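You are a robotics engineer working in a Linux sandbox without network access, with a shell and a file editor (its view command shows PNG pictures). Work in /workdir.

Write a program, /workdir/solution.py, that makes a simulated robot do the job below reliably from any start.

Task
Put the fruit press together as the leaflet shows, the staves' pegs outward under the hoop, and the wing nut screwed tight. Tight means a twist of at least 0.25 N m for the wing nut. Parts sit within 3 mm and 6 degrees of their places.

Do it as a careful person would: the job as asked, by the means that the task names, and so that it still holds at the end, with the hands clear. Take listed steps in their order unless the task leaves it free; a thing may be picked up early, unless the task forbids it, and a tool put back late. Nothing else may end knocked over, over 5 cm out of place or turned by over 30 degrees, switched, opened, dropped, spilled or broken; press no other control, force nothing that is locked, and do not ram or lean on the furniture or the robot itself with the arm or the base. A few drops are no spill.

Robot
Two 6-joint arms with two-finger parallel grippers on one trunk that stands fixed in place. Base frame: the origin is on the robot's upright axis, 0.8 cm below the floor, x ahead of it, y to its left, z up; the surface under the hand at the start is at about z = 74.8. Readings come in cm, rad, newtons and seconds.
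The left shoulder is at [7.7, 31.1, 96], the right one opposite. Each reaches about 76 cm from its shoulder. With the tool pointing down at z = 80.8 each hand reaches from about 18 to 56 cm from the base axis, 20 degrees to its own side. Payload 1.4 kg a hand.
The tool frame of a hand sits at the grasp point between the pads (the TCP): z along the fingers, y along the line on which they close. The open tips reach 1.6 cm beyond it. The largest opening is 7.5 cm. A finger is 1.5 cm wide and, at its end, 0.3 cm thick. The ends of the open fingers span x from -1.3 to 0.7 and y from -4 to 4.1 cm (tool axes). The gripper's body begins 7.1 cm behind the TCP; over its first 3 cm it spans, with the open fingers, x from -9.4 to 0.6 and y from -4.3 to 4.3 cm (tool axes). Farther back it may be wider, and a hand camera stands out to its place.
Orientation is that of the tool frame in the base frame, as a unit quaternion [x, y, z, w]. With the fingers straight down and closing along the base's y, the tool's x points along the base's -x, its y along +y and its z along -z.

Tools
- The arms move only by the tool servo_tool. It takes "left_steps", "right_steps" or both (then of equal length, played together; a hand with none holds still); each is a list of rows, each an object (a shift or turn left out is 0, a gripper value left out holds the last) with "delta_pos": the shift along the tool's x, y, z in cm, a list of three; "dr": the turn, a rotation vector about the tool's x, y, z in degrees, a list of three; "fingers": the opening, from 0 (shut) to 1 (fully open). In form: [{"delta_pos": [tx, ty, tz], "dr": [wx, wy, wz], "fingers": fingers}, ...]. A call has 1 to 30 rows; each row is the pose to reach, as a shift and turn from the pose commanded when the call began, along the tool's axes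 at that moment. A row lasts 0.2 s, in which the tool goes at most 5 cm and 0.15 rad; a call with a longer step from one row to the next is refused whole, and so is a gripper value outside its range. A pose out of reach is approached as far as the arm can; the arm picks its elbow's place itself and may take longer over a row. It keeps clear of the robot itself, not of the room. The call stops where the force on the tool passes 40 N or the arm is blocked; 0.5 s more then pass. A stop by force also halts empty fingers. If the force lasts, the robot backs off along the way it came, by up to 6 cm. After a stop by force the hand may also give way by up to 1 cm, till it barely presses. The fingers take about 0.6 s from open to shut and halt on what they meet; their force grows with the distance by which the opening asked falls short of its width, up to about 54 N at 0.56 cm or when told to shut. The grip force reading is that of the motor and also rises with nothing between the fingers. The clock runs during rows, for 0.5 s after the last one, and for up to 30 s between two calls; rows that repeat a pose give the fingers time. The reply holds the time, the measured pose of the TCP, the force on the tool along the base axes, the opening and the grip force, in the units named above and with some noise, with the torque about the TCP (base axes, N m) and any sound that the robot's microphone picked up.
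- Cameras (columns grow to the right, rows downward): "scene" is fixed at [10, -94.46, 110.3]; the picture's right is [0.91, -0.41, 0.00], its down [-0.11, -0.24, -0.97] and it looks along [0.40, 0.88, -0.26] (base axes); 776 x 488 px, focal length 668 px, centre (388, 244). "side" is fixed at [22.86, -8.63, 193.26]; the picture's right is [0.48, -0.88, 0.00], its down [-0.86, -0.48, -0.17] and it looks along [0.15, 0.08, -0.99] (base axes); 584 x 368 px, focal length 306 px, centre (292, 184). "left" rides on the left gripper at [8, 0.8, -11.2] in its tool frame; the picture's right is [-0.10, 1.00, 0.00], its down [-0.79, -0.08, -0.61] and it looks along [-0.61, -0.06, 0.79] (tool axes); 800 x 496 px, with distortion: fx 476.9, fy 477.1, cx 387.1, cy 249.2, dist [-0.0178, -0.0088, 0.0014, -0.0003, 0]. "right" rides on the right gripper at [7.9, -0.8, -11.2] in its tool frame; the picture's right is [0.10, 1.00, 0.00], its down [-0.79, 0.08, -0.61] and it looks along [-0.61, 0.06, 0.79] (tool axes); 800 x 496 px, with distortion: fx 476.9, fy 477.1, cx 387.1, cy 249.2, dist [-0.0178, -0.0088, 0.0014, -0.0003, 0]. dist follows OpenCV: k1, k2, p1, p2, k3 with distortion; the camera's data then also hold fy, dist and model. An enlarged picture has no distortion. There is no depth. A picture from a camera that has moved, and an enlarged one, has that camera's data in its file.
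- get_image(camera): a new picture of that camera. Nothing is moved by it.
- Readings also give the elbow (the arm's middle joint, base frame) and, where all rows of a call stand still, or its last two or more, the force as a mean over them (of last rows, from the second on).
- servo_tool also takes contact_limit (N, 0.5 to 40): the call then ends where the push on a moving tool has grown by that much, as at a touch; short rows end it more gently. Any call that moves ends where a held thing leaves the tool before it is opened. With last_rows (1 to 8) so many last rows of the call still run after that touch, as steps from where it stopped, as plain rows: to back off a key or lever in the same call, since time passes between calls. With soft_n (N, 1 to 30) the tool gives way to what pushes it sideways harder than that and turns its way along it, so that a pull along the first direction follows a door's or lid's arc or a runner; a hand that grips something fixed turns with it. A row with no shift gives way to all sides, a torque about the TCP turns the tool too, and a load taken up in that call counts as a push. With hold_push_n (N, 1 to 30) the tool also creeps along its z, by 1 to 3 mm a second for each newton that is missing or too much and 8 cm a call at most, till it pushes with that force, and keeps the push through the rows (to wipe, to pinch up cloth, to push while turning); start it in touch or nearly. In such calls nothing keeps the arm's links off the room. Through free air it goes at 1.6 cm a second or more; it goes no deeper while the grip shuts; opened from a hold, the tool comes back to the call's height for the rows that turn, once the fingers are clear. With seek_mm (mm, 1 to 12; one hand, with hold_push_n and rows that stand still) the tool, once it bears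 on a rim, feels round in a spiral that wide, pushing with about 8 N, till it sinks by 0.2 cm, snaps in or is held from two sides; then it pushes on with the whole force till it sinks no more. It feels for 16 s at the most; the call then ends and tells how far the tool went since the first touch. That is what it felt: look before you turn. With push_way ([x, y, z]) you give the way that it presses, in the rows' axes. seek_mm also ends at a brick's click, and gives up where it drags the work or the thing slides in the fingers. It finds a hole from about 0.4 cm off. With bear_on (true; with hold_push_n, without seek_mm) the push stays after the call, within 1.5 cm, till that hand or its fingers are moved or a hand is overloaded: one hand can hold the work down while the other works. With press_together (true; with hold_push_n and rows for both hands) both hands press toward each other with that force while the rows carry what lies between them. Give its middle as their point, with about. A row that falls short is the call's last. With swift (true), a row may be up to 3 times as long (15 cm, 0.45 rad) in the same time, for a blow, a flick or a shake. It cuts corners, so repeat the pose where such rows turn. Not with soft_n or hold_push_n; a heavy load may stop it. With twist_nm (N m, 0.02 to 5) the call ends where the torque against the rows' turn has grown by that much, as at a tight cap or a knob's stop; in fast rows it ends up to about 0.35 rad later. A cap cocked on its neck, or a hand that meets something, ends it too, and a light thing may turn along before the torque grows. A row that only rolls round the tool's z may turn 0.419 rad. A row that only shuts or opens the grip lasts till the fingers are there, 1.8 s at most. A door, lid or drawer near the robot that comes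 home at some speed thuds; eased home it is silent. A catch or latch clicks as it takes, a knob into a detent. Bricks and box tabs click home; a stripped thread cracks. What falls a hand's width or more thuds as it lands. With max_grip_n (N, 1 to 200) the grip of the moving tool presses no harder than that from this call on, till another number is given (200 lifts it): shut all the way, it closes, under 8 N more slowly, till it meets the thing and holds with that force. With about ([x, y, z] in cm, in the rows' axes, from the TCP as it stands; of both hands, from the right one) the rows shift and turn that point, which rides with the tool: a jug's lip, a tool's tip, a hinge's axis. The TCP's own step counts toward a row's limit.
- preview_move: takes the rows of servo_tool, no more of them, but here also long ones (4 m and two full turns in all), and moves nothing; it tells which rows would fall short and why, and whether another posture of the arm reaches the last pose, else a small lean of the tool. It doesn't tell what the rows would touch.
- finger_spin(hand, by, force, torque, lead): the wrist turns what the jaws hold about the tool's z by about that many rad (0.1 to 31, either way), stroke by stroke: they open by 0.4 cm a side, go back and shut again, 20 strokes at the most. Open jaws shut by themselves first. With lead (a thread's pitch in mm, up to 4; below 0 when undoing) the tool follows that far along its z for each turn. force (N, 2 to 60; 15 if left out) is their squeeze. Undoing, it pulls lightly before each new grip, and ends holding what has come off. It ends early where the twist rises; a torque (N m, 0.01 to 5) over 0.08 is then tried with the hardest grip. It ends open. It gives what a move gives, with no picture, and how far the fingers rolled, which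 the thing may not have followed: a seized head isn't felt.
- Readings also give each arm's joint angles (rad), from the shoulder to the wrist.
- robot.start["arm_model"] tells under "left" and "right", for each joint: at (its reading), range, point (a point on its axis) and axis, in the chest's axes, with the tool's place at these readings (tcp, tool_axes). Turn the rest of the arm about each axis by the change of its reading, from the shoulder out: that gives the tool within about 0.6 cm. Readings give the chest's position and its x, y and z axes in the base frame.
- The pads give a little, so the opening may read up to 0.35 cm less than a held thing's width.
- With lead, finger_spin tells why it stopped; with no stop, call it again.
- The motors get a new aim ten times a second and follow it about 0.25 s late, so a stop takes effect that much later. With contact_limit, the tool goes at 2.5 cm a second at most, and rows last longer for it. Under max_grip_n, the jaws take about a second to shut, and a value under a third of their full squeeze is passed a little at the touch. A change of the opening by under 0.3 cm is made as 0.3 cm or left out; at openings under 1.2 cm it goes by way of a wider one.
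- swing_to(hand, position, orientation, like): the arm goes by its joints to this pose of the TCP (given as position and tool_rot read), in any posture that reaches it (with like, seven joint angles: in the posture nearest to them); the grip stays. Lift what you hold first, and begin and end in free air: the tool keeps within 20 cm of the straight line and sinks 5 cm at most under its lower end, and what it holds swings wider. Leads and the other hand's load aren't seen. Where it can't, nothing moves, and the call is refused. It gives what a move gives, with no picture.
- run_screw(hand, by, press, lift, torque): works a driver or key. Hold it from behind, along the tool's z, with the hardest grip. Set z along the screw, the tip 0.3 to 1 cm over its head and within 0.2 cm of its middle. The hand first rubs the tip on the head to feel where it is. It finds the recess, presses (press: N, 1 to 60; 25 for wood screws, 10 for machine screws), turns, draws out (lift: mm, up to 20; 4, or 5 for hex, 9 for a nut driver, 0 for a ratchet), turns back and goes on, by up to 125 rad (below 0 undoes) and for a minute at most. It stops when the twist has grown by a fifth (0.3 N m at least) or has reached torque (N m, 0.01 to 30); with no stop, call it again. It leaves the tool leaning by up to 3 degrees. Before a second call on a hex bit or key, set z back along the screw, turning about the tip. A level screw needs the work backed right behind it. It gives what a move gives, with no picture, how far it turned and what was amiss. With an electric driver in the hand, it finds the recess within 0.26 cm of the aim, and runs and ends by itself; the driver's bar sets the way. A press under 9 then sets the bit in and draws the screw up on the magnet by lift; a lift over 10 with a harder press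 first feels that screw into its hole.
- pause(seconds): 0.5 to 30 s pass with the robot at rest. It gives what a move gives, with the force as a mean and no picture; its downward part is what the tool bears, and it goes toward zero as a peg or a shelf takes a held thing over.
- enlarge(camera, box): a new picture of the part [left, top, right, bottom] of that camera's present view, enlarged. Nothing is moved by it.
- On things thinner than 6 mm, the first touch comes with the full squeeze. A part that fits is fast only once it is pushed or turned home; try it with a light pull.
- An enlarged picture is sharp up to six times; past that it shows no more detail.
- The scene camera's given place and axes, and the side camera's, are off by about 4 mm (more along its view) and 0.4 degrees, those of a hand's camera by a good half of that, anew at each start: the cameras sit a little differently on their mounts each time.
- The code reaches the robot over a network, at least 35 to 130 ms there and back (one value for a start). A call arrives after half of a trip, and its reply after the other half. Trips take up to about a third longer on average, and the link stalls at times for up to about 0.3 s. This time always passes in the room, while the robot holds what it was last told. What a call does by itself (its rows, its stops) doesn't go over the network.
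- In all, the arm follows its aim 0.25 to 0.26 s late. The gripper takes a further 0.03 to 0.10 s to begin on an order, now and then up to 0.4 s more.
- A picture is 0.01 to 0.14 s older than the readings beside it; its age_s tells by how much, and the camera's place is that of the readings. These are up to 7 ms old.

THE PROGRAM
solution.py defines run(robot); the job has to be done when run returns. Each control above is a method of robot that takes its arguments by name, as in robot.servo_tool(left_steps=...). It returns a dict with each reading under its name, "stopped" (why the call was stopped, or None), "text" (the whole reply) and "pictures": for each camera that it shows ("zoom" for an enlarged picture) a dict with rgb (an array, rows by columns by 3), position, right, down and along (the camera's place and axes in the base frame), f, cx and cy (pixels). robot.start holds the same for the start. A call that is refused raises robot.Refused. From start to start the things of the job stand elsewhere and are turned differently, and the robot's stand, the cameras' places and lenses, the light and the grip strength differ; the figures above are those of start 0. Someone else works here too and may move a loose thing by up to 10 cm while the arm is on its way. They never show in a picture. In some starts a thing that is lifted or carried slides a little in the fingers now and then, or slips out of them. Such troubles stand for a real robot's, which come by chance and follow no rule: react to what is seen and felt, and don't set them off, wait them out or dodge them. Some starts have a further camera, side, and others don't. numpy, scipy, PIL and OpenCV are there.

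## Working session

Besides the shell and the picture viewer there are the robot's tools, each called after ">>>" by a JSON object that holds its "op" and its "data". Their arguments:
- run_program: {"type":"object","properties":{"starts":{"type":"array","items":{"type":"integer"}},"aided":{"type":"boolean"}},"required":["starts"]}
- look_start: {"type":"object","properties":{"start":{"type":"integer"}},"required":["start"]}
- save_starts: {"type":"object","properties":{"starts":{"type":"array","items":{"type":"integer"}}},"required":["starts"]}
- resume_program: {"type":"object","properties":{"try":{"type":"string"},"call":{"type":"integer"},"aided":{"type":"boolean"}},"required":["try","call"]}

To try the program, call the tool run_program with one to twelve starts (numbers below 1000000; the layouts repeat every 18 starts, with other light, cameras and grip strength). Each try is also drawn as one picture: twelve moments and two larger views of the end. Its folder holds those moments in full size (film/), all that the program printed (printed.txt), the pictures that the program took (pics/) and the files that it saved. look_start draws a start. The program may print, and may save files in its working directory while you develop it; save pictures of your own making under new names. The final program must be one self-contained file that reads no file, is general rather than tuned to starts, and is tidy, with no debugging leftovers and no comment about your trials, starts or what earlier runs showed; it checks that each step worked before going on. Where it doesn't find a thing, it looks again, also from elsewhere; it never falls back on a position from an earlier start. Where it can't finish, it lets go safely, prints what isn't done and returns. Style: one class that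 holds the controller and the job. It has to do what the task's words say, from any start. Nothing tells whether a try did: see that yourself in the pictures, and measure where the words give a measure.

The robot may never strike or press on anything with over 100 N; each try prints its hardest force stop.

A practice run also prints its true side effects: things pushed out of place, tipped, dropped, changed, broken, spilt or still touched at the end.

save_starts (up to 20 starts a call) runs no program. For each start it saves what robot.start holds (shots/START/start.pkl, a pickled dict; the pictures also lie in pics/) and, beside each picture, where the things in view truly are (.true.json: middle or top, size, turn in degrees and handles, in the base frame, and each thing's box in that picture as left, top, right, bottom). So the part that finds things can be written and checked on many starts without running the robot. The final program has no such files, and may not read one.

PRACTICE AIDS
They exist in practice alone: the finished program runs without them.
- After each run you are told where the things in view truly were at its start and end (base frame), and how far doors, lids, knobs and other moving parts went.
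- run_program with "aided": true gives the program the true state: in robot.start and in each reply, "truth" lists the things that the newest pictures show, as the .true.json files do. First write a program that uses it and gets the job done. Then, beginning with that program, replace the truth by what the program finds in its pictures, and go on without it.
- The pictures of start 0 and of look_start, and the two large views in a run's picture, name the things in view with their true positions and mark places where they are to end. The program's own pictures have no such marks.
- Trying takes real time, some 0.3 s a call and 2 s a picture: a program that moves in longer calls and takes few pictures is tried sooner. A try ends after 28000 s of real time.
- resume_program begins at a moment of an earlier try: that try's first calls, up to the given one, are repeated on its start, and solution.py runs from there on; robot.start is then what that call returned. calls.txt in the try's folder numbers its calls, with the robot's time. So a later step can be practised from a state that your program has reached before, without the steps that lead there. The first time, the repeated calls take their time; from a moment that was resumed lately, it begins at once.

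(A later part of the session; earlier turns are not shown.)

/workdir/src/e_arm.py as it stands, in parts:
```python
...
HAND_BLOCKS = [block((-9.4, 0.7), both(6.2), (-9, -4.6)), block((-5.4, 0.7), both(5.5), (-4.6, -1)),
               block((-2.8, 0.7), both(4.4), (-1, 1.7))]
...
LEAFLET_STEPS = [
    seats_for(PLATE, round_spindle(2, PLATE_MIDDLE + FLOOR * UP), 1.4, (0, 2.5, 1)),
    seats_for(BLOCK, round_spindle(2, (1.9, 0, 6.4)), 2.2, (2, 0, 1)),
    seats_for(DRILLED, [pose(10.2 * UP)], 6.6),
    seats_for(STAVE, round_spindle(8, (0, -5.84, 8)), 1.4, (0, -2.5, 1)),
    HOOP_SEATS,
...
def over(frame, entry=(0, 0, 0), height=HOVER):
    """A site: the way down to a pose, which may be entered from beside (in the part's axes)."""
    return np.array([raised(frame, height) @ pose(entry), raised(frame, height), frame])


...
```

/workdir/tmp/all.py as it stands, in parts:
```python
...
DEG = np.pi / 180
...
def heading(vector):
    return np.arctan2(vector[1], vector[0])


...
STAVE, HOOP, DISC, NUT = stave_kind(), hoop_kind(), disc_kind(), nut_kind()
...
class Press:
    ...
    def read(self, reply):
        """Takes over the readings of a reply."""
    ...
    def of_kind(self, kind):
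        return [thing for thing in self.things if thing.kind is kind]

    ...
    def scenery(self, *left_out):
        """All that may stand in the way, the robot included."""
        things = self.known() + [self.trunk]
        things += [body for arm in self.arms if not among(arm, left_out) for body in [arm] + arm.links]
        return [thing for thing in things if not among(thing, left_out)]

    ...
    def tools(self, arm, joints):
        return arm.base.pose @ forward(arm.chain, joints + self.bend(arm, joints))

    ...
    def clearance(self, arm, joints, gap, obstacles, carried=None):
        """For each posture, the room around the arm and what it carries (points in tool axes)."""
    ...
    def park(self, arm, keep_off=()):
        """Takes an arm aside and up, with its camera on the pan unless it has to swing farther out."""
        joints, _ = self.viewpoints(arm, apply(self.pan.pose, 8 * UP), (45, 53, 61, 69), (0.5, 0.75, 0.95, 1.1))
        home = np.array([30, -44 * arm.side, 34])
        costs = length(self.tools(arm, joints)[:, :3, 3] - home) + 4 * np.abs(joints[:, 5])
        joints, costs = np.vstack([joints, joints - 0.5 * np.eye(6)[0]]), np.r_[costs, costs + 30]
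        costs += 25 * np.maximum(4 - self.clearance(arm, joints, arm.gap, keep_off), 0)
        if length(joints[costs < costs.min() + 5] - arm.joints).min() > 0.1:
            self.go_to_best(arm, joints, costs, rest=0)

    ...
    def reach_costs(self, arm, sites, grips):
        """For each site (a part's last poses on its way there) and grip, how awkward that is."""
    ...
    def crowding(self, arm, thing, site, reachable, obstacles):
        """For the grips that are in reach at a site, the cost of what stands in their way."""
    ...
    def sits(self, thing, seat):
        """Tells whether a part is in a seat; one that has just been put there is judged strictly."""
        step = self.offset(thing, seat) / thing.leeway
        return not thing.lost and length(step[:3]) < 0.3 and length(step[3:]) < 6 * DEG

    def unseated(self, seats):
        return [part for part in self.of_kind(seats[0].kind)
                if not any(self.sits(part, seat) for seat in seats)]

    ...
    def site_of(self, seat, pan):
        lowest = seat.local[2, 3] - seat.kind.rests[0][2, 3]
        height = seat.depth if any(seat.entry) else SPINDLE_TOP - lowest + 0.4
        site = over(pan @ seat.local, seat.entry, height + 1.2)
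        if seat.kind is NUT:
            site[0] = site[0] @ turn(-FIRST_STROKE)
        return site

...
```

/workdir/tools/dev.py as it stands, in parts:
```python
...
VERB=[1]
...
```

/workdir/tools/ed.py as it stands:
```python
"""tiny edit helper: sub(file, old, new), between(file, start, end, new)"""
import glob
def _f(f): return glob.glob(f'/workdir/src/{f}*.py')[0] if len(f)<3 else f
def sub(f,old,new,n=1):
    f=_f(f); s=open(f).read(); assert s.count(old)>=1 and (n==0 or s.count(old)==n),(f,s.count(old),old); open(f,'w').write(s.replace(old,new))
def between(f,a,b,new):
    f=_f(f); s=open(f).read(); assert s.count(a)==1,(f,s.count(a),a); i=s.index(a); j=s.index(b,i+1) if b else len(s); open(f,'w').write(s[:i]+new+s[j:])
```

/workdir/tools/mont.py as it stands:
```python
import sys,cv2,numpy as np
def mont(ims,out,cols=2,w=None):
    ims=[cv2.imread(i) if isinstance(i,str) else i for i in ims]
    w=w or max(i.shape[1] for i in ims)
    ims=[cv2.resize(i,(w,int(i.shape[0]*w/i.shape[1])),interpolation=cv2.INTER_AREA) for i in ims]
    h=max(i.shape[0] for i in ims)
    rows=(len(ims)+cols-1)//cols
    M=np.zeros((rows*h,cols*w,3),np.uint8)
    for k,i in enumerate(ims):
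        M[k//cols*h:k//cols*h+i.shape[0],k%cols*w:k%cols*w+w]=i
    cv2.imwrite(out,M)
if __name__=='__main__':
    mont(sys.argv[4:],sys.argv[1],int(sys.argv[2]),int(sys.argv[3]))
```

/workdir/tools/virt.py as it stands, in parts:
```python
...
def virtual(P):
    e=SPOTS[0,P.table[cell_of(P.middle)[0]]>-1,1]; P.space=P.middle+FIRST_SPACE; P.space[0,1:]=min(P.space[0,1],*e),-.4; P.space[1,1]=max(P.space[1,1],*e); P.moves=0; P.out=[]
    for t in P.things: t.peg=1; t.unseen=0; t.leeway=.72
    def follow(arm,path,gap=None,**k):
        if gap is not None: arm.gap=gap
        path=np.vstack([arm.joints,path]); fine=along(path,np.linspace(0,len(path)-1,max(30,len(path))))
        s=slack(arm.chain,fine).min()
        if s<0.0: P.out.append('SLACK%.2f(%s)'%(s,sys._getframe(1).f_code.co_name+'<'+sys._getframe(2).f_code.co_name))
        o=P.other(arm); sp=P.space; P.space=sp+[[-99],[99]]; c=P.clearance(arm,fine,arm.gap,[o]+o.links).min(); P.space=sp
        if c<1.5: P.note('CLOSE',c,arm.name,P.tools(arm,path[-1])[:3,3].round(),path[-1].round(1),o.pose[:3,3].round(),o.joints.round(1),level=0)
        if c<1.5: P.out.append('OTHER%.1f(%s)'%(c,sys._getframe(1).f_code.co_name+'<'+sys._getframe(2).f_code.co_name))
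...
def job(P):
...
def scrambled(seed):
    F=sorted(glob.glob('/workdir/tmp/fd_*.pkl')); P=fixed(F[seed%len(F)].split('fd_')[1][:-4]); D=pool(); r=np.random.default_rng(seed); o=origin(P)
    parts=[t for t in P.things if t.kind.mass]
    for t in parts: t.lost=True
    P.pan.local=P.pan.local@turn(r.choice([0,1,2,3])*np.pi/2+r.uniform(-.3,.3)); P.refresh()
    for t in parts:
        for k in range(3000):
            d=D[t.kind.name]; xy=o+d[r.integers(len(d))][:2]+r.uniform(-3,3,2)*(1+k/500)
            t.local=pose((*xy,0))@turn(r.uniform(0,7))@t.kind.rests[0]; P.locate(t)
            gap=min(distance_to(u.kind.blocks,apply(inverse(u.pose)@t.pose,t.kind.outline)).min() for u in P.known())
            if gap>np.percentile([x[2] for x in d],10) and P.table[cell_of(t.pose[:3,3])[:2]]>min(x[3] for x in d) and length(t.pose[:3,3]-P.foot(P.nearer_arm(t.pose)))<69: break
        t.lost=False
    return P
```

```bash
cd /workdir && cat > tmp/t1.py <<'E'
from virt import *
VERB[0]=-1
P=scrambled(int(sys.argv[1]))
try: job(P)
except Stuck as e: print(e)
print(' '.join(P.out))
seats=LEAFLET_STEPS[3]
free=[s for s in seats if not any(P.sits(p,s) for p in P.of_kind(STAVE))]
def show(t,ss):
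    for a in P.arms:
        c=P.reach_costs(a,np.array(ss),t.kind.grips)
        for s,cc in zip(ss,c):
            if np.isfinite(cc).any():
                e=P.crowding(a,t,s,np.isfinite(cc),P.scenery(t,*P.arms)); print('  ',a.name,s[-1][:3,3].round(),round(heading(s[-1][:,0])/DEG),np.isfinite(cc).sum(),[(round(np.arccos(-(s[-1]@t.kind.grips.tools[g])[2,2].clip(-1,1))/DEG),float(t.kind.grips.gaps[g])) for g in np.flatnonzero(np.isfinite(cc+e))][:10])
for t in P.unseated(seats):
    show(t,[over(t.pose)]); print('goals'); show(t,[P.site_of(s,P.pan.pose) for s in free])
E
./py tmp/t1.py 2 & ./py tmp/t1.py 18 > tmp/o2.txt; wait; cat tmp/o2.txt
```

```text
no hand can get the stave to its place
Rha4 Rha9 Rbe6 Rbe10 Rbe5 Rdr4 Rst6 Rst6 Lst7 Lst8 Lst11 Lst14 Rst6 Lst12 OTHER0.1(travel<approach) OTHER-0.4(bring<put_down) OTHER0.0(bring<put_down) OTHER0.4(bring<_release) OTHER-0.4(release<_release) OTHER0.1(travel<<genexpr>) Rst6
   left [18. 28.  5.] 84 1 []
   right [18. 28.  5.] 84 2 []
goals
   left [30.  0.  8.] -138 45 [(30, 1.0), (20, 1.0), (10, 1.0), (0, 1.0), (30, 1.0), (20, 1.0), (10, 1.0)]
   right [30.  0.  8.] -138 85 [(0, 1.0), (30, 1.0), (20, 1.0), (10, 1.0), (10, 3.8)]
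no hand can get the stave to its place
Rha4 Rha13 Rha9 Rbe6 Rbe9 Rbe5 Rdr4 Rst6 Lst6 OTHER-0.8(travel<approach) OTHER-1.8(take<_take) Rst6 OTHER-1.8(fetch<deliver) OTHER-0.1(travel<approach) Lst7 NOROUTE(approach) Rst!FAIL Lst9 NOROUTE(approach) Rst!FAIL Lst11 Lst13 Rst5
   right [18. 26.  5.] -98 1 []
goals
   left [29. -1.  8.] -124 43 [(20, 1.0), (10, 1.0), (0, 1.0), (30, 1.0), (20, 1.0), (10, 1.0)]
   right [29. -1.  8.] -124 71 [(0, 1.0), (30, 1.0), (20, 1.0), (10, 1.0), (10, 3.8)]
```

```bash
cd /workdir && python3 - <<'E'
s=open('/workdir/tools/virt.py').read()
s=s.replace("    for t in P.things: t.peg=1;","    for a in P.arms: a.kind.blocks=HAND_BLOCKS\n    for t in P.things: t.peg=1;")
s=s.replace(">min(x[3] for x in d)",">max(2,min(x[3] for x in d)) and xy[0]>21")
open('/workdir/tools/virt.py','w').write(s)
E
time timeout 570 ./virt_rand 0 35
```

```text
26 S0 [54. -8.] 32s pan@43,-14 Nho 
21 S2 [34. -4.] 21s OTHER0.7(travel<approach) OTHER0.2(take<_take) OTHER0.2(fetch<deliver) 
26 S4 [45. -1.] 30s pan@40,-13 
23 S6 [49. 5.] 17s pan@36,-9 
21 S8 [47. 1.] 21s pan@36,-1 OTHER0.4(take<_take) OTHER0.4(fetch<deliver) 
24 S10 [47. -7.] 31s pan@40,-6 
23 S12 [40. 5.] 24s 
28 S14 [51. -6.] 40s pan@41,-14 Ndr 
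27 S16 [54. -8.] 27s pan@43,-12 
22 S18 [34. -4.] 20s OTHER0.5(travel<approach) OTHER-0.2(take<_take) OTHER-0.2(fetch<deliver) OTHER0.5(travel<approach) 
28 S20 [45. -1.] 29s pan@40,-11 Nho 
28 S22 [49. 5.] 35s pan@36,-9 
26 S24 [47. 1.] 30s pan@36,-1 
24 S26 [47. -7.] 29s pan@36,-2 
23 S28 [40. 5.] 22s Nwi 
26 S30 [51. -6.] 36s pan@41,-14 Nho 
26 S32 [54. -8.] 31s pan@43,-12 
20 S34 [34. -4.] 16s 
22 S1 [35. 0.] 24s pan@32,-4 
23 S3 [41. -5.] 28s pan@34,-5 OTHER0.3(travel<approach) OTHER0.3(bring<insert) 
23 S5 [ 45. -11.] 29s pan@40,-10 
27 S7 [49. -8.] 34s pan@38,-3 Ndr 
24 S9 [50. -8.] 25s pan@35,-5 
23 S11 [48. 4.] 23s pan@42,12 
25 S13 [55. -2.] 25s pan@38,-5 
26 S15 [50. 16.] 24s pan@37,11 
24 S17 [35. 0.] 25s pan@32,-4 Ndr OTHER1.5(travel<approach) OTHER1.5(bring<insert) 
23 S19 [41. -5.] 26s pan@32,-5 
23 S21 [ 45. -11.] 27s pan@42,-10 SLACK-0.01(release<_release) SLACK-0.01(travel<<genexpr>) Nho 
21 S23 [49. -8.] 24s pan@44,-14 Ndr 
24 S25 [50. -8.] 29s pan@35,-3 
23 S27 [48. 4.] 23s SLACK-0.00(drag<draw_pan_near) pan@35,3 SLACK-0.00(travel<<genexpr>) 
27 S29 [55. -2.] 36s pan@38,-3 
24 S31 [50. 16.] 24s pan@37,11 
24 S33 [35. 0.] 28s pan@34,-4 
21 S35 [41. -5.] 22s pan@34,-5 OTHER0.8(travel<approach) OTHER0.8(bring<insert) 
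real	8m32.985s
user	16m33.882s
sys	0m0.821s
```

```bash
cd /workdir && cat > tmp/e1.py <<'E'
from ed import *
sub('g','25 * np.maximum(4 - self.clearance(arm, joints, arm.gap, keep_off), 0)','15 * np.maximum(6.5 - self.clearance(arm, joints, arm.gap, keep_off), 0)')
E
./py tmp/e1.py; ./res
```

```text
2427 lines
```

>>> {"op": "run_program", "data": {"starts": [94,95]}}

```text
start 94: the program ran to its end; ended at 1540 s after 996 calls; force stops 0; side effects: none; picture: runs/029_start94/film.png
truly, at the start (base frame, cm): press pan middle [41.8, -4.9, 81.6], turned 95.0 degrees; oak stave middle [34.8, 41.6, 79.1], turned -97.0 degrees; oak stave middle [25.1, 29.7, 79.1], turned -154.0 degrees; oak stave middle [23.4, 14.6, 79.1], turned -34.0 degrees; oak stave middle [26.1, -11.1, 79.1], turned -28.0 degrees; oak stave middle [58.1, 14.3, 79.1], turned 161.0 degrees; oak stave middle [62.2, -4.1, 79.1], turned -56.0 degrees; oak stave middle [24.8, 1.7, 79.1], turned -80.0 degrees; oak stave middle [23.8, 20.4, 79.1], turned -83.0 degrees; steel hoop middle [50.9, 30.6, 74.9], turned 140.0 degrees; half plate middle [31.5, -34.8, 75.9], turned 106.0 degrees; beech block middle [60.2, -16.1, 76.1], turned -69.0 degrees; half plate middle [41.2, -52.5, 75.9], turned 121.0 degrees; beech block middle [36.7, -19.9, 76.1], turned -121.0 degrees; drilled block middle [47.4, -20.7, 75.9], turned 148.0 degrees; iron disc middle [25.3, -23.1, 74.7], turned -179.0 degrees
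truly, at the end (base frame, cm): press pan middle [35.8, -5.4, 81.6], turned 82.0 degrees; oak stave middle [38.3, -10.3, 82.1], turned 37.0 degrees; oak stave middle [28.3, -4.4, 82.1], turned -99.0 degrees; oak stave middle [39.5, -1.5, 82.1], turned 128.0 degrees; oak stave middle [40.7, -6.1, 82.1], turned 82.0 degrees; oak stave middle [30.7, -0.3, 82.1], turned -144.0 degrees; oak stave middle [29.5, -9.1, 82.1], turned -53.0 degrees; oak stave middle [33.7, -11.4, 82.1], turned -8.0 degrees; oak stave middle [35.4, 0.9, 82.1], turned 173.0 degrees; steel hoop middle [34.5, -5.4, 85.1], turned 81.0 degrees; half plate middle [32.0, -4.9, 78.9], turned 82.0 degrees; beech block middle [34.3, -7.1, 80.5], turned -98.0 degrees; half plate middle [37.1, -5.5, 78.9], turned -98.0 degrees; beech block middle [34.9, -3.3, 80.5], turned -99.0 degrees; drilled block middle [34.4, -5.2, 84.3], turned -98.0 degrees; iron disc middle [34.5, -5.2, 86.7], turned -155.0 degrees
[131|76|123] pan [41. -5.] shift [-6.  0.  0.] 48.0 [117.]
[220|111|132] drag [('r', [41.0, -5.0], 50, 1.2), ('r', [35.0, -5.0], 50, 1.2)]
[247|125|138] pan [35. -5.] shift [0. 0. 0.] 31.0 [31.]
[308|165|151] LOOK FOR half plate [ 32. -35.   0.] 1
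[318|173|160]   found [ 36.9 -39.8   0.9] [ 0.   -0.01  1.  ] [0.84 1.38]
[923|581|296] STOPPED stopped in row 6 (right hand): the held thing left the tool; the commanded pose is now the measured one [] [ 0.44  0.16  2.39  0.62  1.58 -0.59]
[923|581|296] SLIPPED disc [ 25.8 -23.2   5.6]
[923|581|296] LOOK FOR disc [ 26. -23.   2.] 0
[934|590|305]   found [ 26.2 -22.9   0.6] [ 0.   -0.01  1.  ] [0.86 1.94]
[1010|638|320] STOPPED stopped in row 11 (right hand): the torque grew by the amount asked; the commanded pose is now the measured one [] [0.68 0.62 1.3  1.26 1.6  0.29]
[1126|709|340] STOPPED stopped in row 5 (right hand): the torque grew by the amount asked; the commanded pose is now the measured one [] [ 0.78  0.56  1.41  1.22  1.59 -0.89]
[1233|777|356] STOPPED stopped in row 6 (right hand): the torque grew by the amount asked; the commanded pose is now the measured one [] [ 0.77  0.59  1.38  1.22  1.59 -0.67]
[1396|872|380] STOPPED stopped in row 5 (right hand): the torque grew by the amount asked; the commanded pose is now the measured one [] [ 0.79  0.51  1.51  1.16  1.59 -1.16]
[1427|898|384] STOPPED stopped in row 6 (right hand): the torque grew by the amount asked; the commanded pose is now the measured one [] [ 0.78  0.57  1.42  1.2   1.59 -0.81]
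[1455|923|388] STOPPED stopped in row 5 (right hand): the torque grew by the amount asked; the commanded pose is now the measured one [] [ 0.75  0.61  1.36  1.22  1.59 -0.5 ]
[1486|949|392] STOPPED stopped in row 5 (right hand): the torque grew by the amount asked; the commanded pose is now the measured one [] [ 0.73  0.63  1.33  1.23  1.59 -0.24]
[1518|977|396] STOPPED stopped in row 4 (right hand): the torque grew by the amount asked; the commanded pose is now the measured one [] [ 0.71  0.64  1.32  1.24  1.59 -0.01]
[1536|994|399] nut [ -0.01  -0.01  14.7    0.04  -0.21 159.4 ] True
The press is put together and the wing nut is tight.
[1540|996|399] END real 2407 cpu 123

start 95: the program ran to its end; ended at 1501 s after 892 calls; force stops 0; side effects: none; picture: runs/029_start95/film.png
truly, at the start (base frame, cm): press pan middle [47.2, -8.0, 82.3], turned -82.0 degrees; oak stave middle [29.2, 40.3, 79.8], turned -7.0 degrees; oak stave middle [30.3, 0.0, 79.8], turned -64.0 degrees; oak stave middle [28.2, 6.2, 79.8], turned -90.0 degrees; oak stave middle [23.3, 30.6, 79.8], turned 121.0 degrees; oak stave middle [51.8, 35.3, 79.8], turned 21.0 degrees; oak stave middle [24.3, 13.4, 79.8], turned 151.0 degrees; oak stave middle [53.8, 5.8, 79.8], turned 21.0 degrees; oak stave middle [31.4, -16.6, 79.8], turned -81.0 degrees; steel hoop middle [53.5, 20.4, 75.6], turned -95.0 degrees; half plate middle [37.5, -28.7, 76.6], turned 64.0 degrees; beech block middle [48.9, -37.5, 76.8], turned -25.0 degrees; half plate middle [33.9, -42.0, 76.6], turned 73.0 degrees; beech block middle [42.7, -53.7, 76.8], turned 27.0 degrees; drilled block middle [53.6, -24.2, 76.6], turned -6.0 degrees; iron disc middle [64.0, -25.9, 75.4], turned -103.0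 degrees
truly, at the end (base frame, cm): press pan middle [39.6, -9.0, 82.3], turned -116.0 degrees; oak stave middle [42.8, -15.6, 82.8], turned 19.0 degrees; oak stave middle [43.5, -4.2, 82.8], turned 154.0 degrees; oak stave middle [46.7, -7.5, 82.8], turned 109.0 degrees; oak stave middle [38.8, -3.7, 82.8], turned -160.0 degrees; oak stave middle [34.9, -11.6, 82.8], turned -71.0 degrees; oak stave middle [46.4, -12.4, 82.8], turned 64.0 degrees; oak stave middle [38.0, -15.2, 82.8], turned -27.0 degrees; oak stave middle [35.2, -6.8, 82.8], turned -117.0 degrees; steel hoop middle [40.8, -9.6, 85.7], turned 63.0 degrees; half plate middle [38.4, -8.4, 79.6], turned 64.0 degrees; beech block middle [41.5, -7.9, 81.2], turned -116.0 degrees; half plate middle [43.0, -10.7, 79.6], turned -116.0 degrees; beech block middle [39.8, -11.3, 81.2], turned 63.0 degrees; drilled block middle [40.7, -9.5, 85.0], turned 64.0 degrees; iron disc middle [40.9, -9.5, 87.4], turned -65.0 degrees
[131|68|104] pan [49. -8.] shift [-8. -2.  0.] 49.0 [203.]
[196|88|109] drag [('r', [49.0, -8.0], 50, 1.2), ('r', [41.0, -10.0], 50, 1.2)]
[230|104|117] LOOK FOR stave [ 30. -27.   2.] 5
[246|113|126]   found [ 29.7 -32.7   0.4] [-0.02 -1.    0.  ] [0.8  1.41]
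[246|113|126] pan [49. -7.] shift [-8. -2.  0.] 45.0 [205.]
[258|117|127] drag [('r', [49.0, -7.0], 50, 1.2), ('r', [41.0, -9.0], 50, 1.2)]
[290|133|134] pan [ 41. -10.] shift [0. 0. 0.] 38.0 [38.]
[1105|671|317] STOPPED stopped in row 5 (right hand): the torque grew by the amount asked; the commanded pose is now the measured one [] [ 0.3   0.11  2.17  0.17  0.87 -0.66]
[1276|766|345] STOPPED stopped in row 6 (right hand): the torque grew by the amount asked; the commanded pose is now the measured one [] [ 0.58  0.62  1.31  1.19  1.5  -0.79]
[1484|878|373] STOPPED stopped in row 6 (right hand): the torque grew by the amount asked; the commanded pose is now the measured one [] [ 0.54  0.67  1.23  1.22  1.5  -0.32]
[1496|890|376] nut [ 0.01  0.02 14.68 -0.08  0.02  9.  ] True
The press is put together and the wing nut is tight.
[1500|892|376] END real 2002 cpu 132
```

```bash
cd /workdir && ./lg 029_start94 200 | sed -n '/^\[13[5-9]/,$p' | cut -c1-150; ./lg 029_start95 200 | sed -n '/surveyed/,/^\[258/p' | cut -c1-200
```

```text
[1379|860|376]   stroke 3.14 [   0.02   -0.1    14.8    -0.61   -0.56 -117.01] J6 1.68 [7.1, 5.3, 2.1] [-0.55, 0.39, 0.11] 2.66
[1383|866|379] nut [   0.01   -0.01   14.73    0.62   -0.27 -116.52] False
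[1396|872|380] STOPPED stopped in row 5 (right hand): the torque grew by the amount asked; the commanded pose is now the measured one [] [ 0.79  0.51 
[1396|872|380]   stroke 3.14 [  -0.09   -0.1    14.78    0.1    -0.38 -122.74] J6 -1.16 [0.3, 0.2, -1.4] [0.28, -0.06, -0.08] 2.66
[1398|873|380]   tighten -1.161 0.017 [-0.3, -1.2, -1.2] [0.13, -0.11, -0.03] 2.66
[1399|874|380]   tighten -1.159 0.034 [0.9, -1.4, -0.8] [0.05, 0.12, 0.04] 2.66
[1400|875|380]   tighten -1.155 0.049 [1.7, -2.0, 2.4] [0.0, 0.48, 0.11] 2.66
[1401|876|380]   tighten -1.147 0.061 [0.6, -1.2, -0.9] [-0.39, 0.85, 0.07] 2.66
[1402|877|380]   tighten -1.128 0.06 [1.3, -1.6, 0.4] [-0.49, 0.92, 0.07] 2.66
[1403|878|380]   tighten -1.11 0.061 [0.1, -2.5, -1.3] [-0.54, 0.97, 0.06] 2.66
[1405|879|380]   tighten -1.079 0.049 [-3.1, -5.0, -2.1] [-0.08, 0.41, 0.11] 2.66
[1406|880|380]   tighten -1.074 0.063 [-0.5, -2.9, -1.3] [-0.47, 0.78, 0.03] 2.66
[1407|881|380]   tighten -1.059 0.066 [0.1, -2.5, -1.3] [-0.51, 1.04, 0.05] 2.66
[1408|882|380]   tighten -1.032 0.059 [-2.1, -3.9, -1.4] [-0.34, 0.85, 0.09] 2.66
[1409|883|380]   tighten -1.012 0.058 [-2.1, -3.6, -2.0] [-0.41, 0.73, 0.07] 2.66
[1411|884|380]   tighten -0.992 0.056 [-1.9, -3.7, -0.9] [-0.33, 0.85, 0.07] 2.66
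[1412|885|380]   tighten -0.974 0.057 [-0.6, -3.2, -1.6] [-0.47, 0.98, 0.07] 2.66
[1413|886|380]   tighten -0.95 0.052 [-1.2, -3.6, -1.8] [-0.31, 0.86, 0.08] 2.66
[1418|892|383] nut [  -0.01   -0.02   14.71    0.27    0.43 -134.83] False
[1418|892|383] swing right
[1427|898|384] STOPPED stopped in row 6 (right hand): the torque grew by the amount asked; the commanded pose is now the measured one [] [ 0.78  0.57 
[1427|898|384]   stroke 2.9 [  -0.05   -0.11   14.75    0.04   -0.13 -143.43] J6 -0.81 [0.2, 0.2, -2.2] [-0.04, 0.23, -0.08] 2.66
[1428|899|384]   tighten -0.813 0.017 [-1.0, -1.1, -3.4] [-0.1, 0.19, -0.01] 2.66
[1429|900|384]   tighten -0.811 0.034 [0.3, -3.2, -1.9] [-0.03, 0.21, 0.05] 2.66
[1430|901|384]   tighten -0.806 0.047 [-0.1, -2.2, -0.7] [-0.19, 0.59, 0.1] 2.66
[1431|902|384]   tighten -0.79 0.05 [-0.7, -2.7, 0.1] [-0.24, 0.65, 0.08] 2.66
[1432|903|384]   tighten -0.77 0.048 [-0.1, -2.6, -1.4] [-0.27, 0.71, 0.07] 2.66
[1434|904|384]   tighten -0.757 0.053 [0.5, -2.2, -2.1] [-0.25, 0.71, 0.05] 2.66
[1435|905|384]   tighten -0.734 0.049 [0.0, -2.5, -2.5] [-0.22, 0.75, 0.05] 2.66
[1436|906|384]   tighten -0.714 0.047 [-0.3, -2.5, -1.2] [-0.21, 0.6, 0.07] 2.66
[1437|907|384]   tighten -0.686 0.038 [-2.3, -3.3, -1.7] [0.1, 0.05, 0.11] 2.66
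[1438|908|384]   tighten -0.679 0.049 [-3.1, -3.8, -4.7] [-0.29, 0.44, 0.07] 2.66
[1439|909|384]   tighten -0.661 0.05 [-2.9, -4.5, -3.0] [-0.25, 0.69, 0.09] 2.66
[1441|910|384]   tighten -0.63 0.037 [-5.4, -7.2, -4.3] [0.27, -0.12, 0.1] 2.66
[1442|911|384]   tighten -0.622 0.047 [-3.9, -4.6, -3.7] [-0.21, 0.34, 0.09] 2.66
[1447|917|387] nut [  -0.01   -0.02   14.71   -0.2     0.56 -155.07] False
[1447|917|387] swing right
[1455|923|388] STOPPED stopped in row 5 (right hand): the torque grew by the amount asked; the commanded pose is now the measured one [] [ 0.75  0.61 
[1455|923|388]   stroke 2.6 [  -0.06   -0.09   14.76    0.1    -0.13 -162.93] J6 -0.50 [-0.2, -0.4, -2.5] [-0.02, 0.13, -0.13] 2.66
[1457|924|388]   tighten -0.495 0.018 [0.3, -0.2, -2.6] [-0.08, 0.07, -0.01] 2.66
[1458|925|388]   tighten -0.491 0.031 [0.4, -1.7, -2.3] [-0.02, 0.08, 0.1] 2.66
[1459|926|388]   tighten -0.488 0.047 [0.4, -1.6, 0.0] [0.03, 0.45, 0.08] 2.66
[1460|927|388]   tighten -0.469 0.045 [-0.8, -0.7, 0.2] [-0.22, 0.52, 0.11] 2.66
[1462|928|388]   tighten -0.453 0.048 [-0.2, -1.2, 1.0] [-0.18, 0.54, 0.05] 2.66
[1463|929|388]   tighten -0.437 0.05 [0.7, -2.2, 0.3] [-0.14, 0.54, 0.11] 2.66
[1464|930|388]   tighten -0.419 0.05 [0.7, -0.2, 0.7] [-0.18, 0.55, 0.12] 2.66
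[1465|931|388]   tighten -0.4 0.049 [0.7, -0.7, 0.8] [-0.18, 0.54, 0.08] 2.66
[1466|932|388]   tighten -0.384 0.051 [-1.8, -2.6, -1.3] [-0.23, 0.55, 0.12] 2.66
[1467|933|388]   tighten -0.365 0.05 [-3.4, -3.7, -1.4] [-0.28, 0.52, 0.06] 2.66
[1469|934|388]   tighten -0.344 0.047 [-2.1, -3.5, -1.9] [-0.26, 0.5, 0.06] 2.66
[1470|935|388]   tighten -0.328 0.049 [-2.9, -3.7, -3.0] [-0.27, 0.4, 0.1] 2.66
[1471|936|388]   tighten -0.305 0.045 [-4.1, -5.1, -3.1] [-0.19, 0.35, 0.11] 2.66
[1476|942|391] nut [  -0.02   -0.02   14.71   -0.02    0.53 -174.53] False
[1476|942|391] swing right
[1486|949|392] STOPPED stopped in row 5 (right hand): the torque grew by the amount asked; the commanded pose is now the measured one [] [ 0.73  0.63 
[1486|949|392]   stroke 2.2 [  0.07  -0.02  14.73  -0.01   0.27 179.07] J6 -0.24 [-0.6, 1.3, -1.2] [-0.25, 0.01, -0.1] 2.66
[1487|950|392]   tighten -0.235 0.018 [0.1, 0.6, -1.2] [-0.12, 0.0, -0.02] 2.66
[1488|951|392]   tighten -0.233 0.034 [-0.8, 0.0, -1.2] [-0.07, 0.08, 0.06] 2.66
[1489|952|392]   tighten -0.232 0.051 [-0.6, 0.1, -1.3] [-0.05, -0.03, 0.13] 2.66
[1490|953|392]   tighten -0.221 0.058 [0.9, 0.1, 1.0] [-0.12, 0.46, 0.13] 2.66
[1491|954|392]   tighten -0.204 0.059 [0.3, -1.0, 0.5] [-0.21, 0.45, 0.16] 2.66
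[1493|955|392]   tighten -0.185 0.058 [-0.1, -2.3, -0.9] [-0.17, 0.48, 0.14] 2.66
[1494|956|392]   tighten -0.171 0.062 [0.1, -1.6, -0.9] [-0.16, 0.45, 0.18] 2.66
[1495|957|392]   tighten -0.153 0.062 [2.9, 0.5, 2.7] [-0.17, 0.5, 0.14] 2.66
[1496|958|392]   tighten -0.135 0.062 [1.4, -0.8, 0.7] [-0.15, 0.44, 0.17] 2.66
[1497|959|392]   tighten -0.117 0.062 [0.8, -0.8, 0.7] [-0.16, 0.45, 0.19] 2.66
[1498|960|392]   tighten -0.1 0.064 [1.9, 0.0, 2.9] [-0.1, 0.44, 0.23] 2.66
[1500|961|392]   tighten -0.086 0.067 [1.6, 0.3, 1.6] [-0.11, 0.51, 0.19] 2.66
[1501|962|392]   tighten -0.071 0.071 [-0.1, -0.7, 0.8] [-0.15, 0.43, 0.25] 2.66
[1502|963|392]   tighten -0.052 0.069 [2.3, 0.7, 1.8] [-0.11, 0.47, 0.26] 2.66
[1507|969|395] nut [ -0.    -0.01  14.7   -0.12  -0.09 167.92] False
[1507|969|395] swing right
[1518|977|396] STOPPED stopped in row 4 (right hand): the torque grew by the amount asked; the commanded pose is now the measured one [] [ 0.71  0.64 
[1518|977|396]   stroke 1.9 [  0.06  -0.05  14.68   0.12   0.27 165.  ] J6 -0.01 [0.7, 0.3, -0.2] [-0.27, 0.31, -0.12] 2.66
[1519|978|396]   tighten -0.01 0.017 [0.1, 0.6, 0.5] [-0.04, 0.18, -0.04] 2.66
[1520|979|396]   tighten -0.008 0.033 [0.0, -0.2, 0.3] [-0.05, 0.19, 0.09] 2.66
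[1522|980|396]   tighten -0.008 0.051 [-0.2, 0.4, -0.5] [0.0, 0.08, 0.15] 2.66
[1523|981|396]   tighten -0.007 0.068 [1.3, -1.0, 0.4] [0.07, 0.19, 0.3] 2.66
[1524|982|396]   tighten 0.001 0.079 [0.9, 0.4, 1.1] [0.03, 0.26, 0.38] 2.66
[1525|983|396]   tighten 0.016 0.081 [0.7, -0.8, 2.1] [-0.02, 0.37, 0.42] 2.66
[1526|984|396]   tighten 0.031 0.085 [2.0, 0.4, 2.7] [0.0, 0.34, 0.46] 2.66
[1527|985|396]   tighten 0.044 0.089 [2.6, 0.3, 2.8] [0.05, 0.41, 0.49] 2.66
[1529|986|396]   tighten 0.06 0.092 [0.5, 0.2, 2.4] [0.04, 0.29, 0.55] 2.66
[1530|987|396]   tighten 0.071 0.098 [2.4, 0.8, 1.8] [0.08, 0.31, 0.6] 2.66
[1531|988|396]   tighten 0.085 0.103 [2.8, 1.2, -0.4] [0.08, 0.17, 0.61] 2.66
[1536|994|399] nut [ -0.01  -0.01  14.7    0.04  -0.21 159.4 ] True
[1536|994|399] swing right
[1540|996|399] CHECKPOINT end 996
[1540|996|399] END real 2407 cpu 123
[131|68|104] CHECKPOINT surveyed 68
[131|68|104] pan [49. -8.] shift [-8. -2.  0.] 49.0 [203.]
[131|68|104] plan stave 4.8 [('r', [32.0, -17.0], 0, 1.0), ('r', [30.0, -27.0], 0, 1.0)]
[167|71|105]   peg 0.33 -0.05 1.37
[175|76|106]   in hand [-0.03 -0.02 -0.04  0.48  0.23  0.19]
[179|78|107]   in hand [-0.03 -0.02 -0.03  0.4   0.22  0.2 ]
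[187|84|108]   peg 0.3 -0.22 1.52
[196|88|109] drag [('r', [49.0, -8.0], 50, 1.2), ('r', [41.0, -10.0], 50, 1.2)]
[199|89|109]   drag 9 [0.6 0.1 0.2] 2 [13.4, 2.6, -10.4] 1.11
[201|90|109]   drag 9.9 [ 0.5 -0.2  0.2] 2 [14.3, 0.9, -8.4] 1.11
[202|91|109]   drag 10.6 [ 0.5 -0.3  0.2] 2 [13.2, 0.3, -8.5] 1.14
[204|92|109]   drag 11.2 [ 0.4 -0.3  0.1] 2 [13.0, 0.5, -8.4] 1.14
[206|93|109]   drag 11.8 [ 0.3 -0.4  0.1] 2 [14.1, -3.1, -8.3] 1.14
[208|94|109]   drag 12.2 [-0.1  0.   0.2] 1 [12.4, -5.1, -6.7] 1.14
[230|104|117] LOOK FOR stave [ 30. -27.   2.] 5
[246|113|122] CHECKPOINT look 113
[246|113|126]   peg 1.65 0.0 1.65
[246|113|126]   found [ 29.7 -32.7   0.4] [-0.02 -1.    0.  ] [0.8  1.41]
[246|113|126] pan [49. -7.] shift [-8. -2.  0.] 45.0 [205.]
[258|117|127] drag [('r', [49.0, -7.0], 50, 1.2), ('r', [41.0, -9.0], 50, 1.2)]
```

View /workdir/runs/029_start94/film.png

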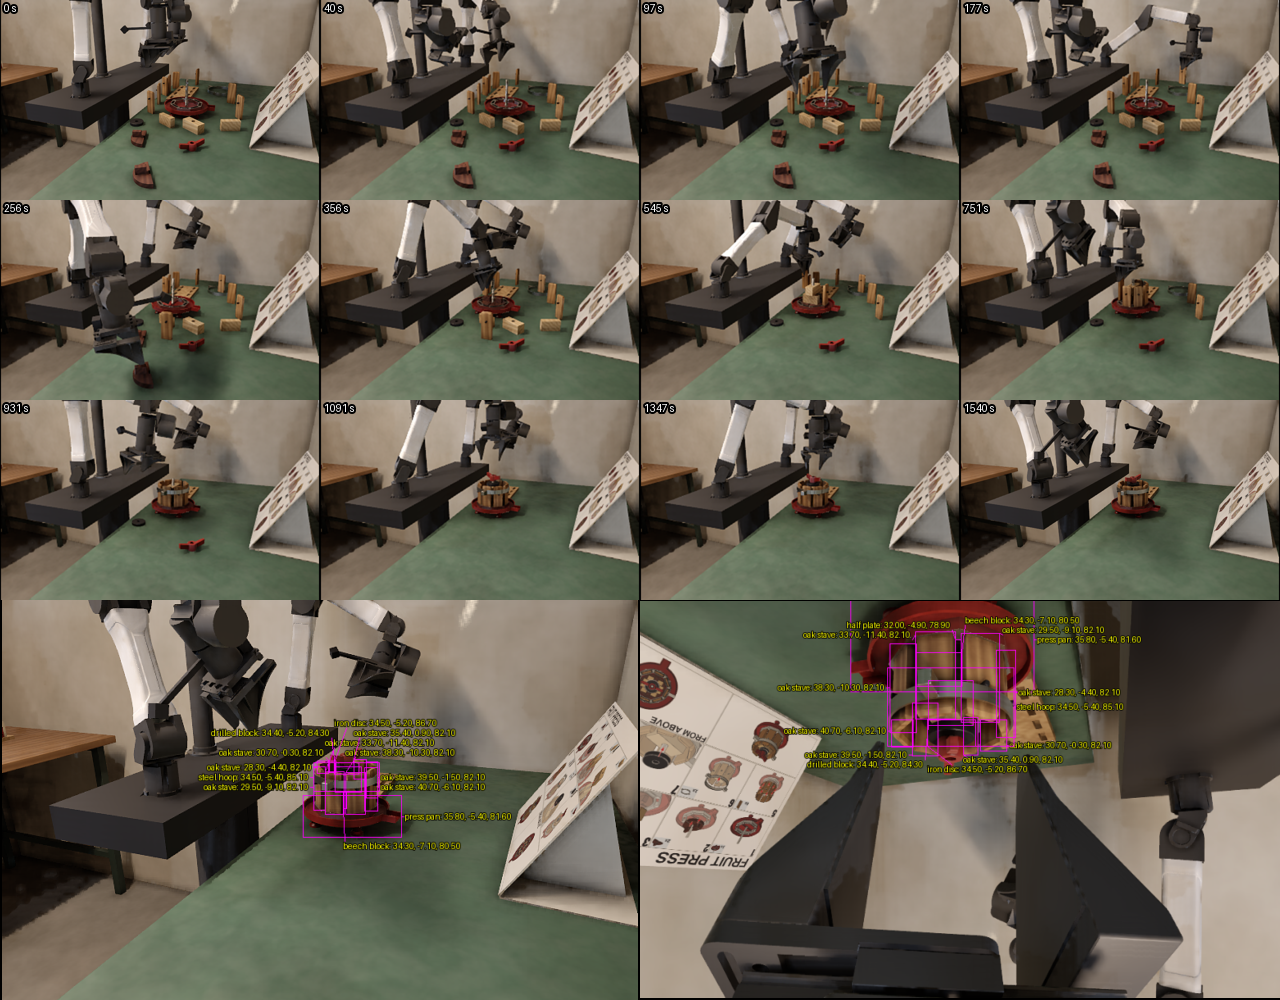

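```bash
cd /workdir && sed -n '/^\[187/,/^\[258/p' runs/029_start95/log.txt | grep -v "guess\|settle" | cut -c1-210 | head -70; cd runs/029_start95; ls film; python3 ../../tools/mont.py /workdir/tmp/a.jpg 3 520 dbg/108.jpg dbg/109.jpg dbg/110.jpg dbg/111.jpg dbg/112.jpg dbg/113.jpg dbg/118.jpg dbg/121.jpg dbg/127.jpg
```

```text
[187|83|107]    follow right [ 5. -5.  4. -1.  0.  3.] [  9. -25. -21.  19.   2.  14.] [-0.08  0.12  0.02]
[187|84|107]    fits [('pan', 0.78, 0.3)]
[187|84|108]   watch stave [[0.87, 0.74]]
[187|84|108]   peg 0.3 -0.22 1.52
[187|84|108]    route 0.2 0.23 1.07 [2.3 1.1]
[192|85|108]    follow right [-0. -2. -0. 19. -3. -2.] [  8.  23. -22.  19.  11.  14.] [-0.33 -0.09 -0.15]
[192|86|108]    fits [('pan', 0.75, 0.3)]
[192|86|109]   watch pan [[0.75, 0.3]]
[195|87|109]    follow right [-3. -1.  1.  2. -6. -3.] [  8.  23.  17. -21.  12.  14.] [-0.03 -0.06  0.02]
[196|88|109]   gripped 1.11 1.2 50.0
[196|88|109] drag [('r', [49.0, -8.0], 50, 1.2), ('r', [41.0, -10.0], 50, 1.2)]
[199|89|109]    follow right [ -2.   5.   3. -42.  12.  32.] [  8. -24.  16. -22.  13.  15.] [0.6  0.05 0.22]
[199|89|109]   drag 9 [0.6 0.1 0.2] 2 [13.4, 2.6, -10.4] 1.11
[201|90|109]    follow right [ -6.   2.  -3. -16.  11.  19.] [  8. -24.  16.  17. -11. -18.] [ 0.52 -0.2   0.17]
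[201|90|109]   drag 9.9 [ 0.5 -0.2  0.2] 2 [14.3, 0.9, -8.4] 1.11
[202|91|109]    follow right [ -9.   1.   4. -27.  12.  25.] [  8. -24.  16. -22. -11. -18.] [ 0.5  -0.29  0.17]
[202|91|109]   drag 10.6 [ 0.5 -0.3  0.2] 2 [13.2, 0.3, -8.5] 1.14
[204|92|109]    follow right [ -9.   0.   4. -21.   8.  20.] [  8. -24.  16. -22. -11. -18.] [ 0.41 -0.27  0.15]
[204|92|109]   drag 11.2 [ 0.4 -0.3  0.1] 2 [13.0, 0.5, -8.4] 1.14
[206|93|109]    follow right [ -9.  -4.   9. -21.  13.  24.] [  8. -24.  16. -22.  13. -18.] [ 0.28 -0.37  0.14]
[206|93|109]   drag 11.8 [ 0.3 -0.4  0.1] 2 [14.1, -3.1, -8.3] 1.14
[208|94|109]    follow right [-2. -8.  7. -6. -6.  6.] [  8. -24.  16.  17. -11. -18.] [-0.09  0.    0.18]
[208|94|109]   drag 12.2 [-0.1  0.   0.2] 1 [12.4, -5.1, -6.7] 1.14
[213|97|109]    follow right [-0. -1. -1. -2.  4. -6.] [ -9. -24.  16.  17. -11. -18.] [ 0.14 -0.05  0.06]
[213|97|109]    route None 0.0 4.54 [4.5 4.5]
[215|98|109]    follow left [-2.  5. -1. -4.  6. -9.] [  8.  18.  17. -22. -13.  13.] [ 0.18  0.16 -0.15]
[215|98|109]    route 0 0.14 -0.7 [-0.7  4.2]
[218|99|109]    follow right [ 6. -2.  0. -1.  2.  0.] [  8. -23. -22.  18.  13.  15.] [-0.04  0.14  0.05]
[218|100|109]    fits [('pan', 0.12, 0.5)]
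[218|100|110]    fits [('pan', 0.8, 0.52)]
[218|100|111]    route None 0.0 4.16 [4.2 4.2]
[224|101|111]    follow right [-1.  4. -6.  2. -2. -4.] [  7.  23. -22.  18.  13.  15.] [ 0.06  0.02 -0.  ]
[224|102|111]    fits [('pan', 0.19, 0.53), ('sta', 0.24, 0.78)]
[224|102|112]    fits [('pan', 0.78, 0.51), ('sta', 0.24, 0.76)]
[224|102|113]    route None 0.0 4.16 [4.2 4.2]
[230|103|113]    follow right [ 2.  1. -1.  0.  7.  1.] [ -9. -23.  17. -22. -12.  15.] [ 0.04 -0.04 -0.04]
[230|104|113]    fits [('pan', 0.78, 0.42), ('sta', 0.16, 0.35)]
[218|104|114]    fits [('pan', 0.29, 0.49)]
[224|104|115]    fits [('pan', 0.78, 0.51), ('sta', 0.25, 0.78)]
[230|104|116]    fits [('pan', 0.78, 0.41), ('sta', 0.16, 0.35)]
[230|104|117] LOOK FOR stave [ 30. -27.   2.] 5
[230|104|117]    route None 0.0 4.55 [4.5 4.5]
[236|105|117]    follow left [ 5. -8.  5. -7. -1. 14.] [ -9. -23. -16.  14.  16. -14.] [-0.06 -0.16  0.07]
[236|105|117]    route None 0.0 4.16 [4.2 4.2]
[238|106|117]    follow right [-1. -3.  1. -2. -5. -2.] [ -9. -23.  17.  17.  13. -16.] [-0.    0.05  0.05]
[238|107|117]    fits []
[238|107|118]    route None 0.0 4.15 [4.2 4.1]
[242|108|118]    follow right [-2.  5. -2. -1.  3. -2.] [ -9.  22. -21.  18. -12. -16.] [ 0.09 -0.1  -0.07]
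[242|109|118]    fits [('pan', 0.78, 0.22)]
[242|109|119]    route None 0.0 4.15 [4.1 4.1]
[246|110|119]    follow right [ 2.  0. -1.  0.  8.  3.] [ -8. -23.  17. -21. -12. -16.] [ 0.02 -0.09  0.05]
[246|111|119]    fits [('pan', 0.75, 0.14)]
[246|112|120]    fits [('pan', 0.73, 0.43)]
[246|113|121]    fits []
[246|113|122] CHECKPOINT look 113
[246|113|122]    fits [('pan', 0.74, 0.43)]
[242|113|123]    fits [('pan', 0.79, 0.22)]
[238|113|124]    fits []
[246|113|125]    fits [('pan', 0.75, 0.14)]
[246|113|126]   peg 1.65 0.0 1.65
[246|113|126]   found [ 29.7 -32.7   0.4] [-0.02 -1.    0.  ] [0.8  1.41]
[246|113|126] pan [49. -7.] shift [-8. -2.  0.] 45.0 [205.]
[246|113|126]    route 0 0.0 3.04 [4.2 3.1]
[254|114|126]    follow right [ 2. -3.  8. -7.  7. -3.] [  7.  21.  17. -22. -12.  14.] [-0.07 -0.03 -0.04]
[254|115|126]    fits [('pan', 0.75, 0.29)]
[254|115|127]   watch pan [[0.75, 0.29]]
[257|116|127]    follow right [-1. -3.  6. -6.  3. -1.] [  3.  22.  16. -21. -11.  15.] [-0.01 -0.1   0.02]
[258|117|127]   gripped 1.14 1.2 49.6
00_0s.png
01_46s.png
02_95s.png
03_179s.png
04_261s.png
05_360s.png
06_550s.png
07_754s.png
08_980s.png
09_1148s.png
10_1345s.png
11_1501s.png
```

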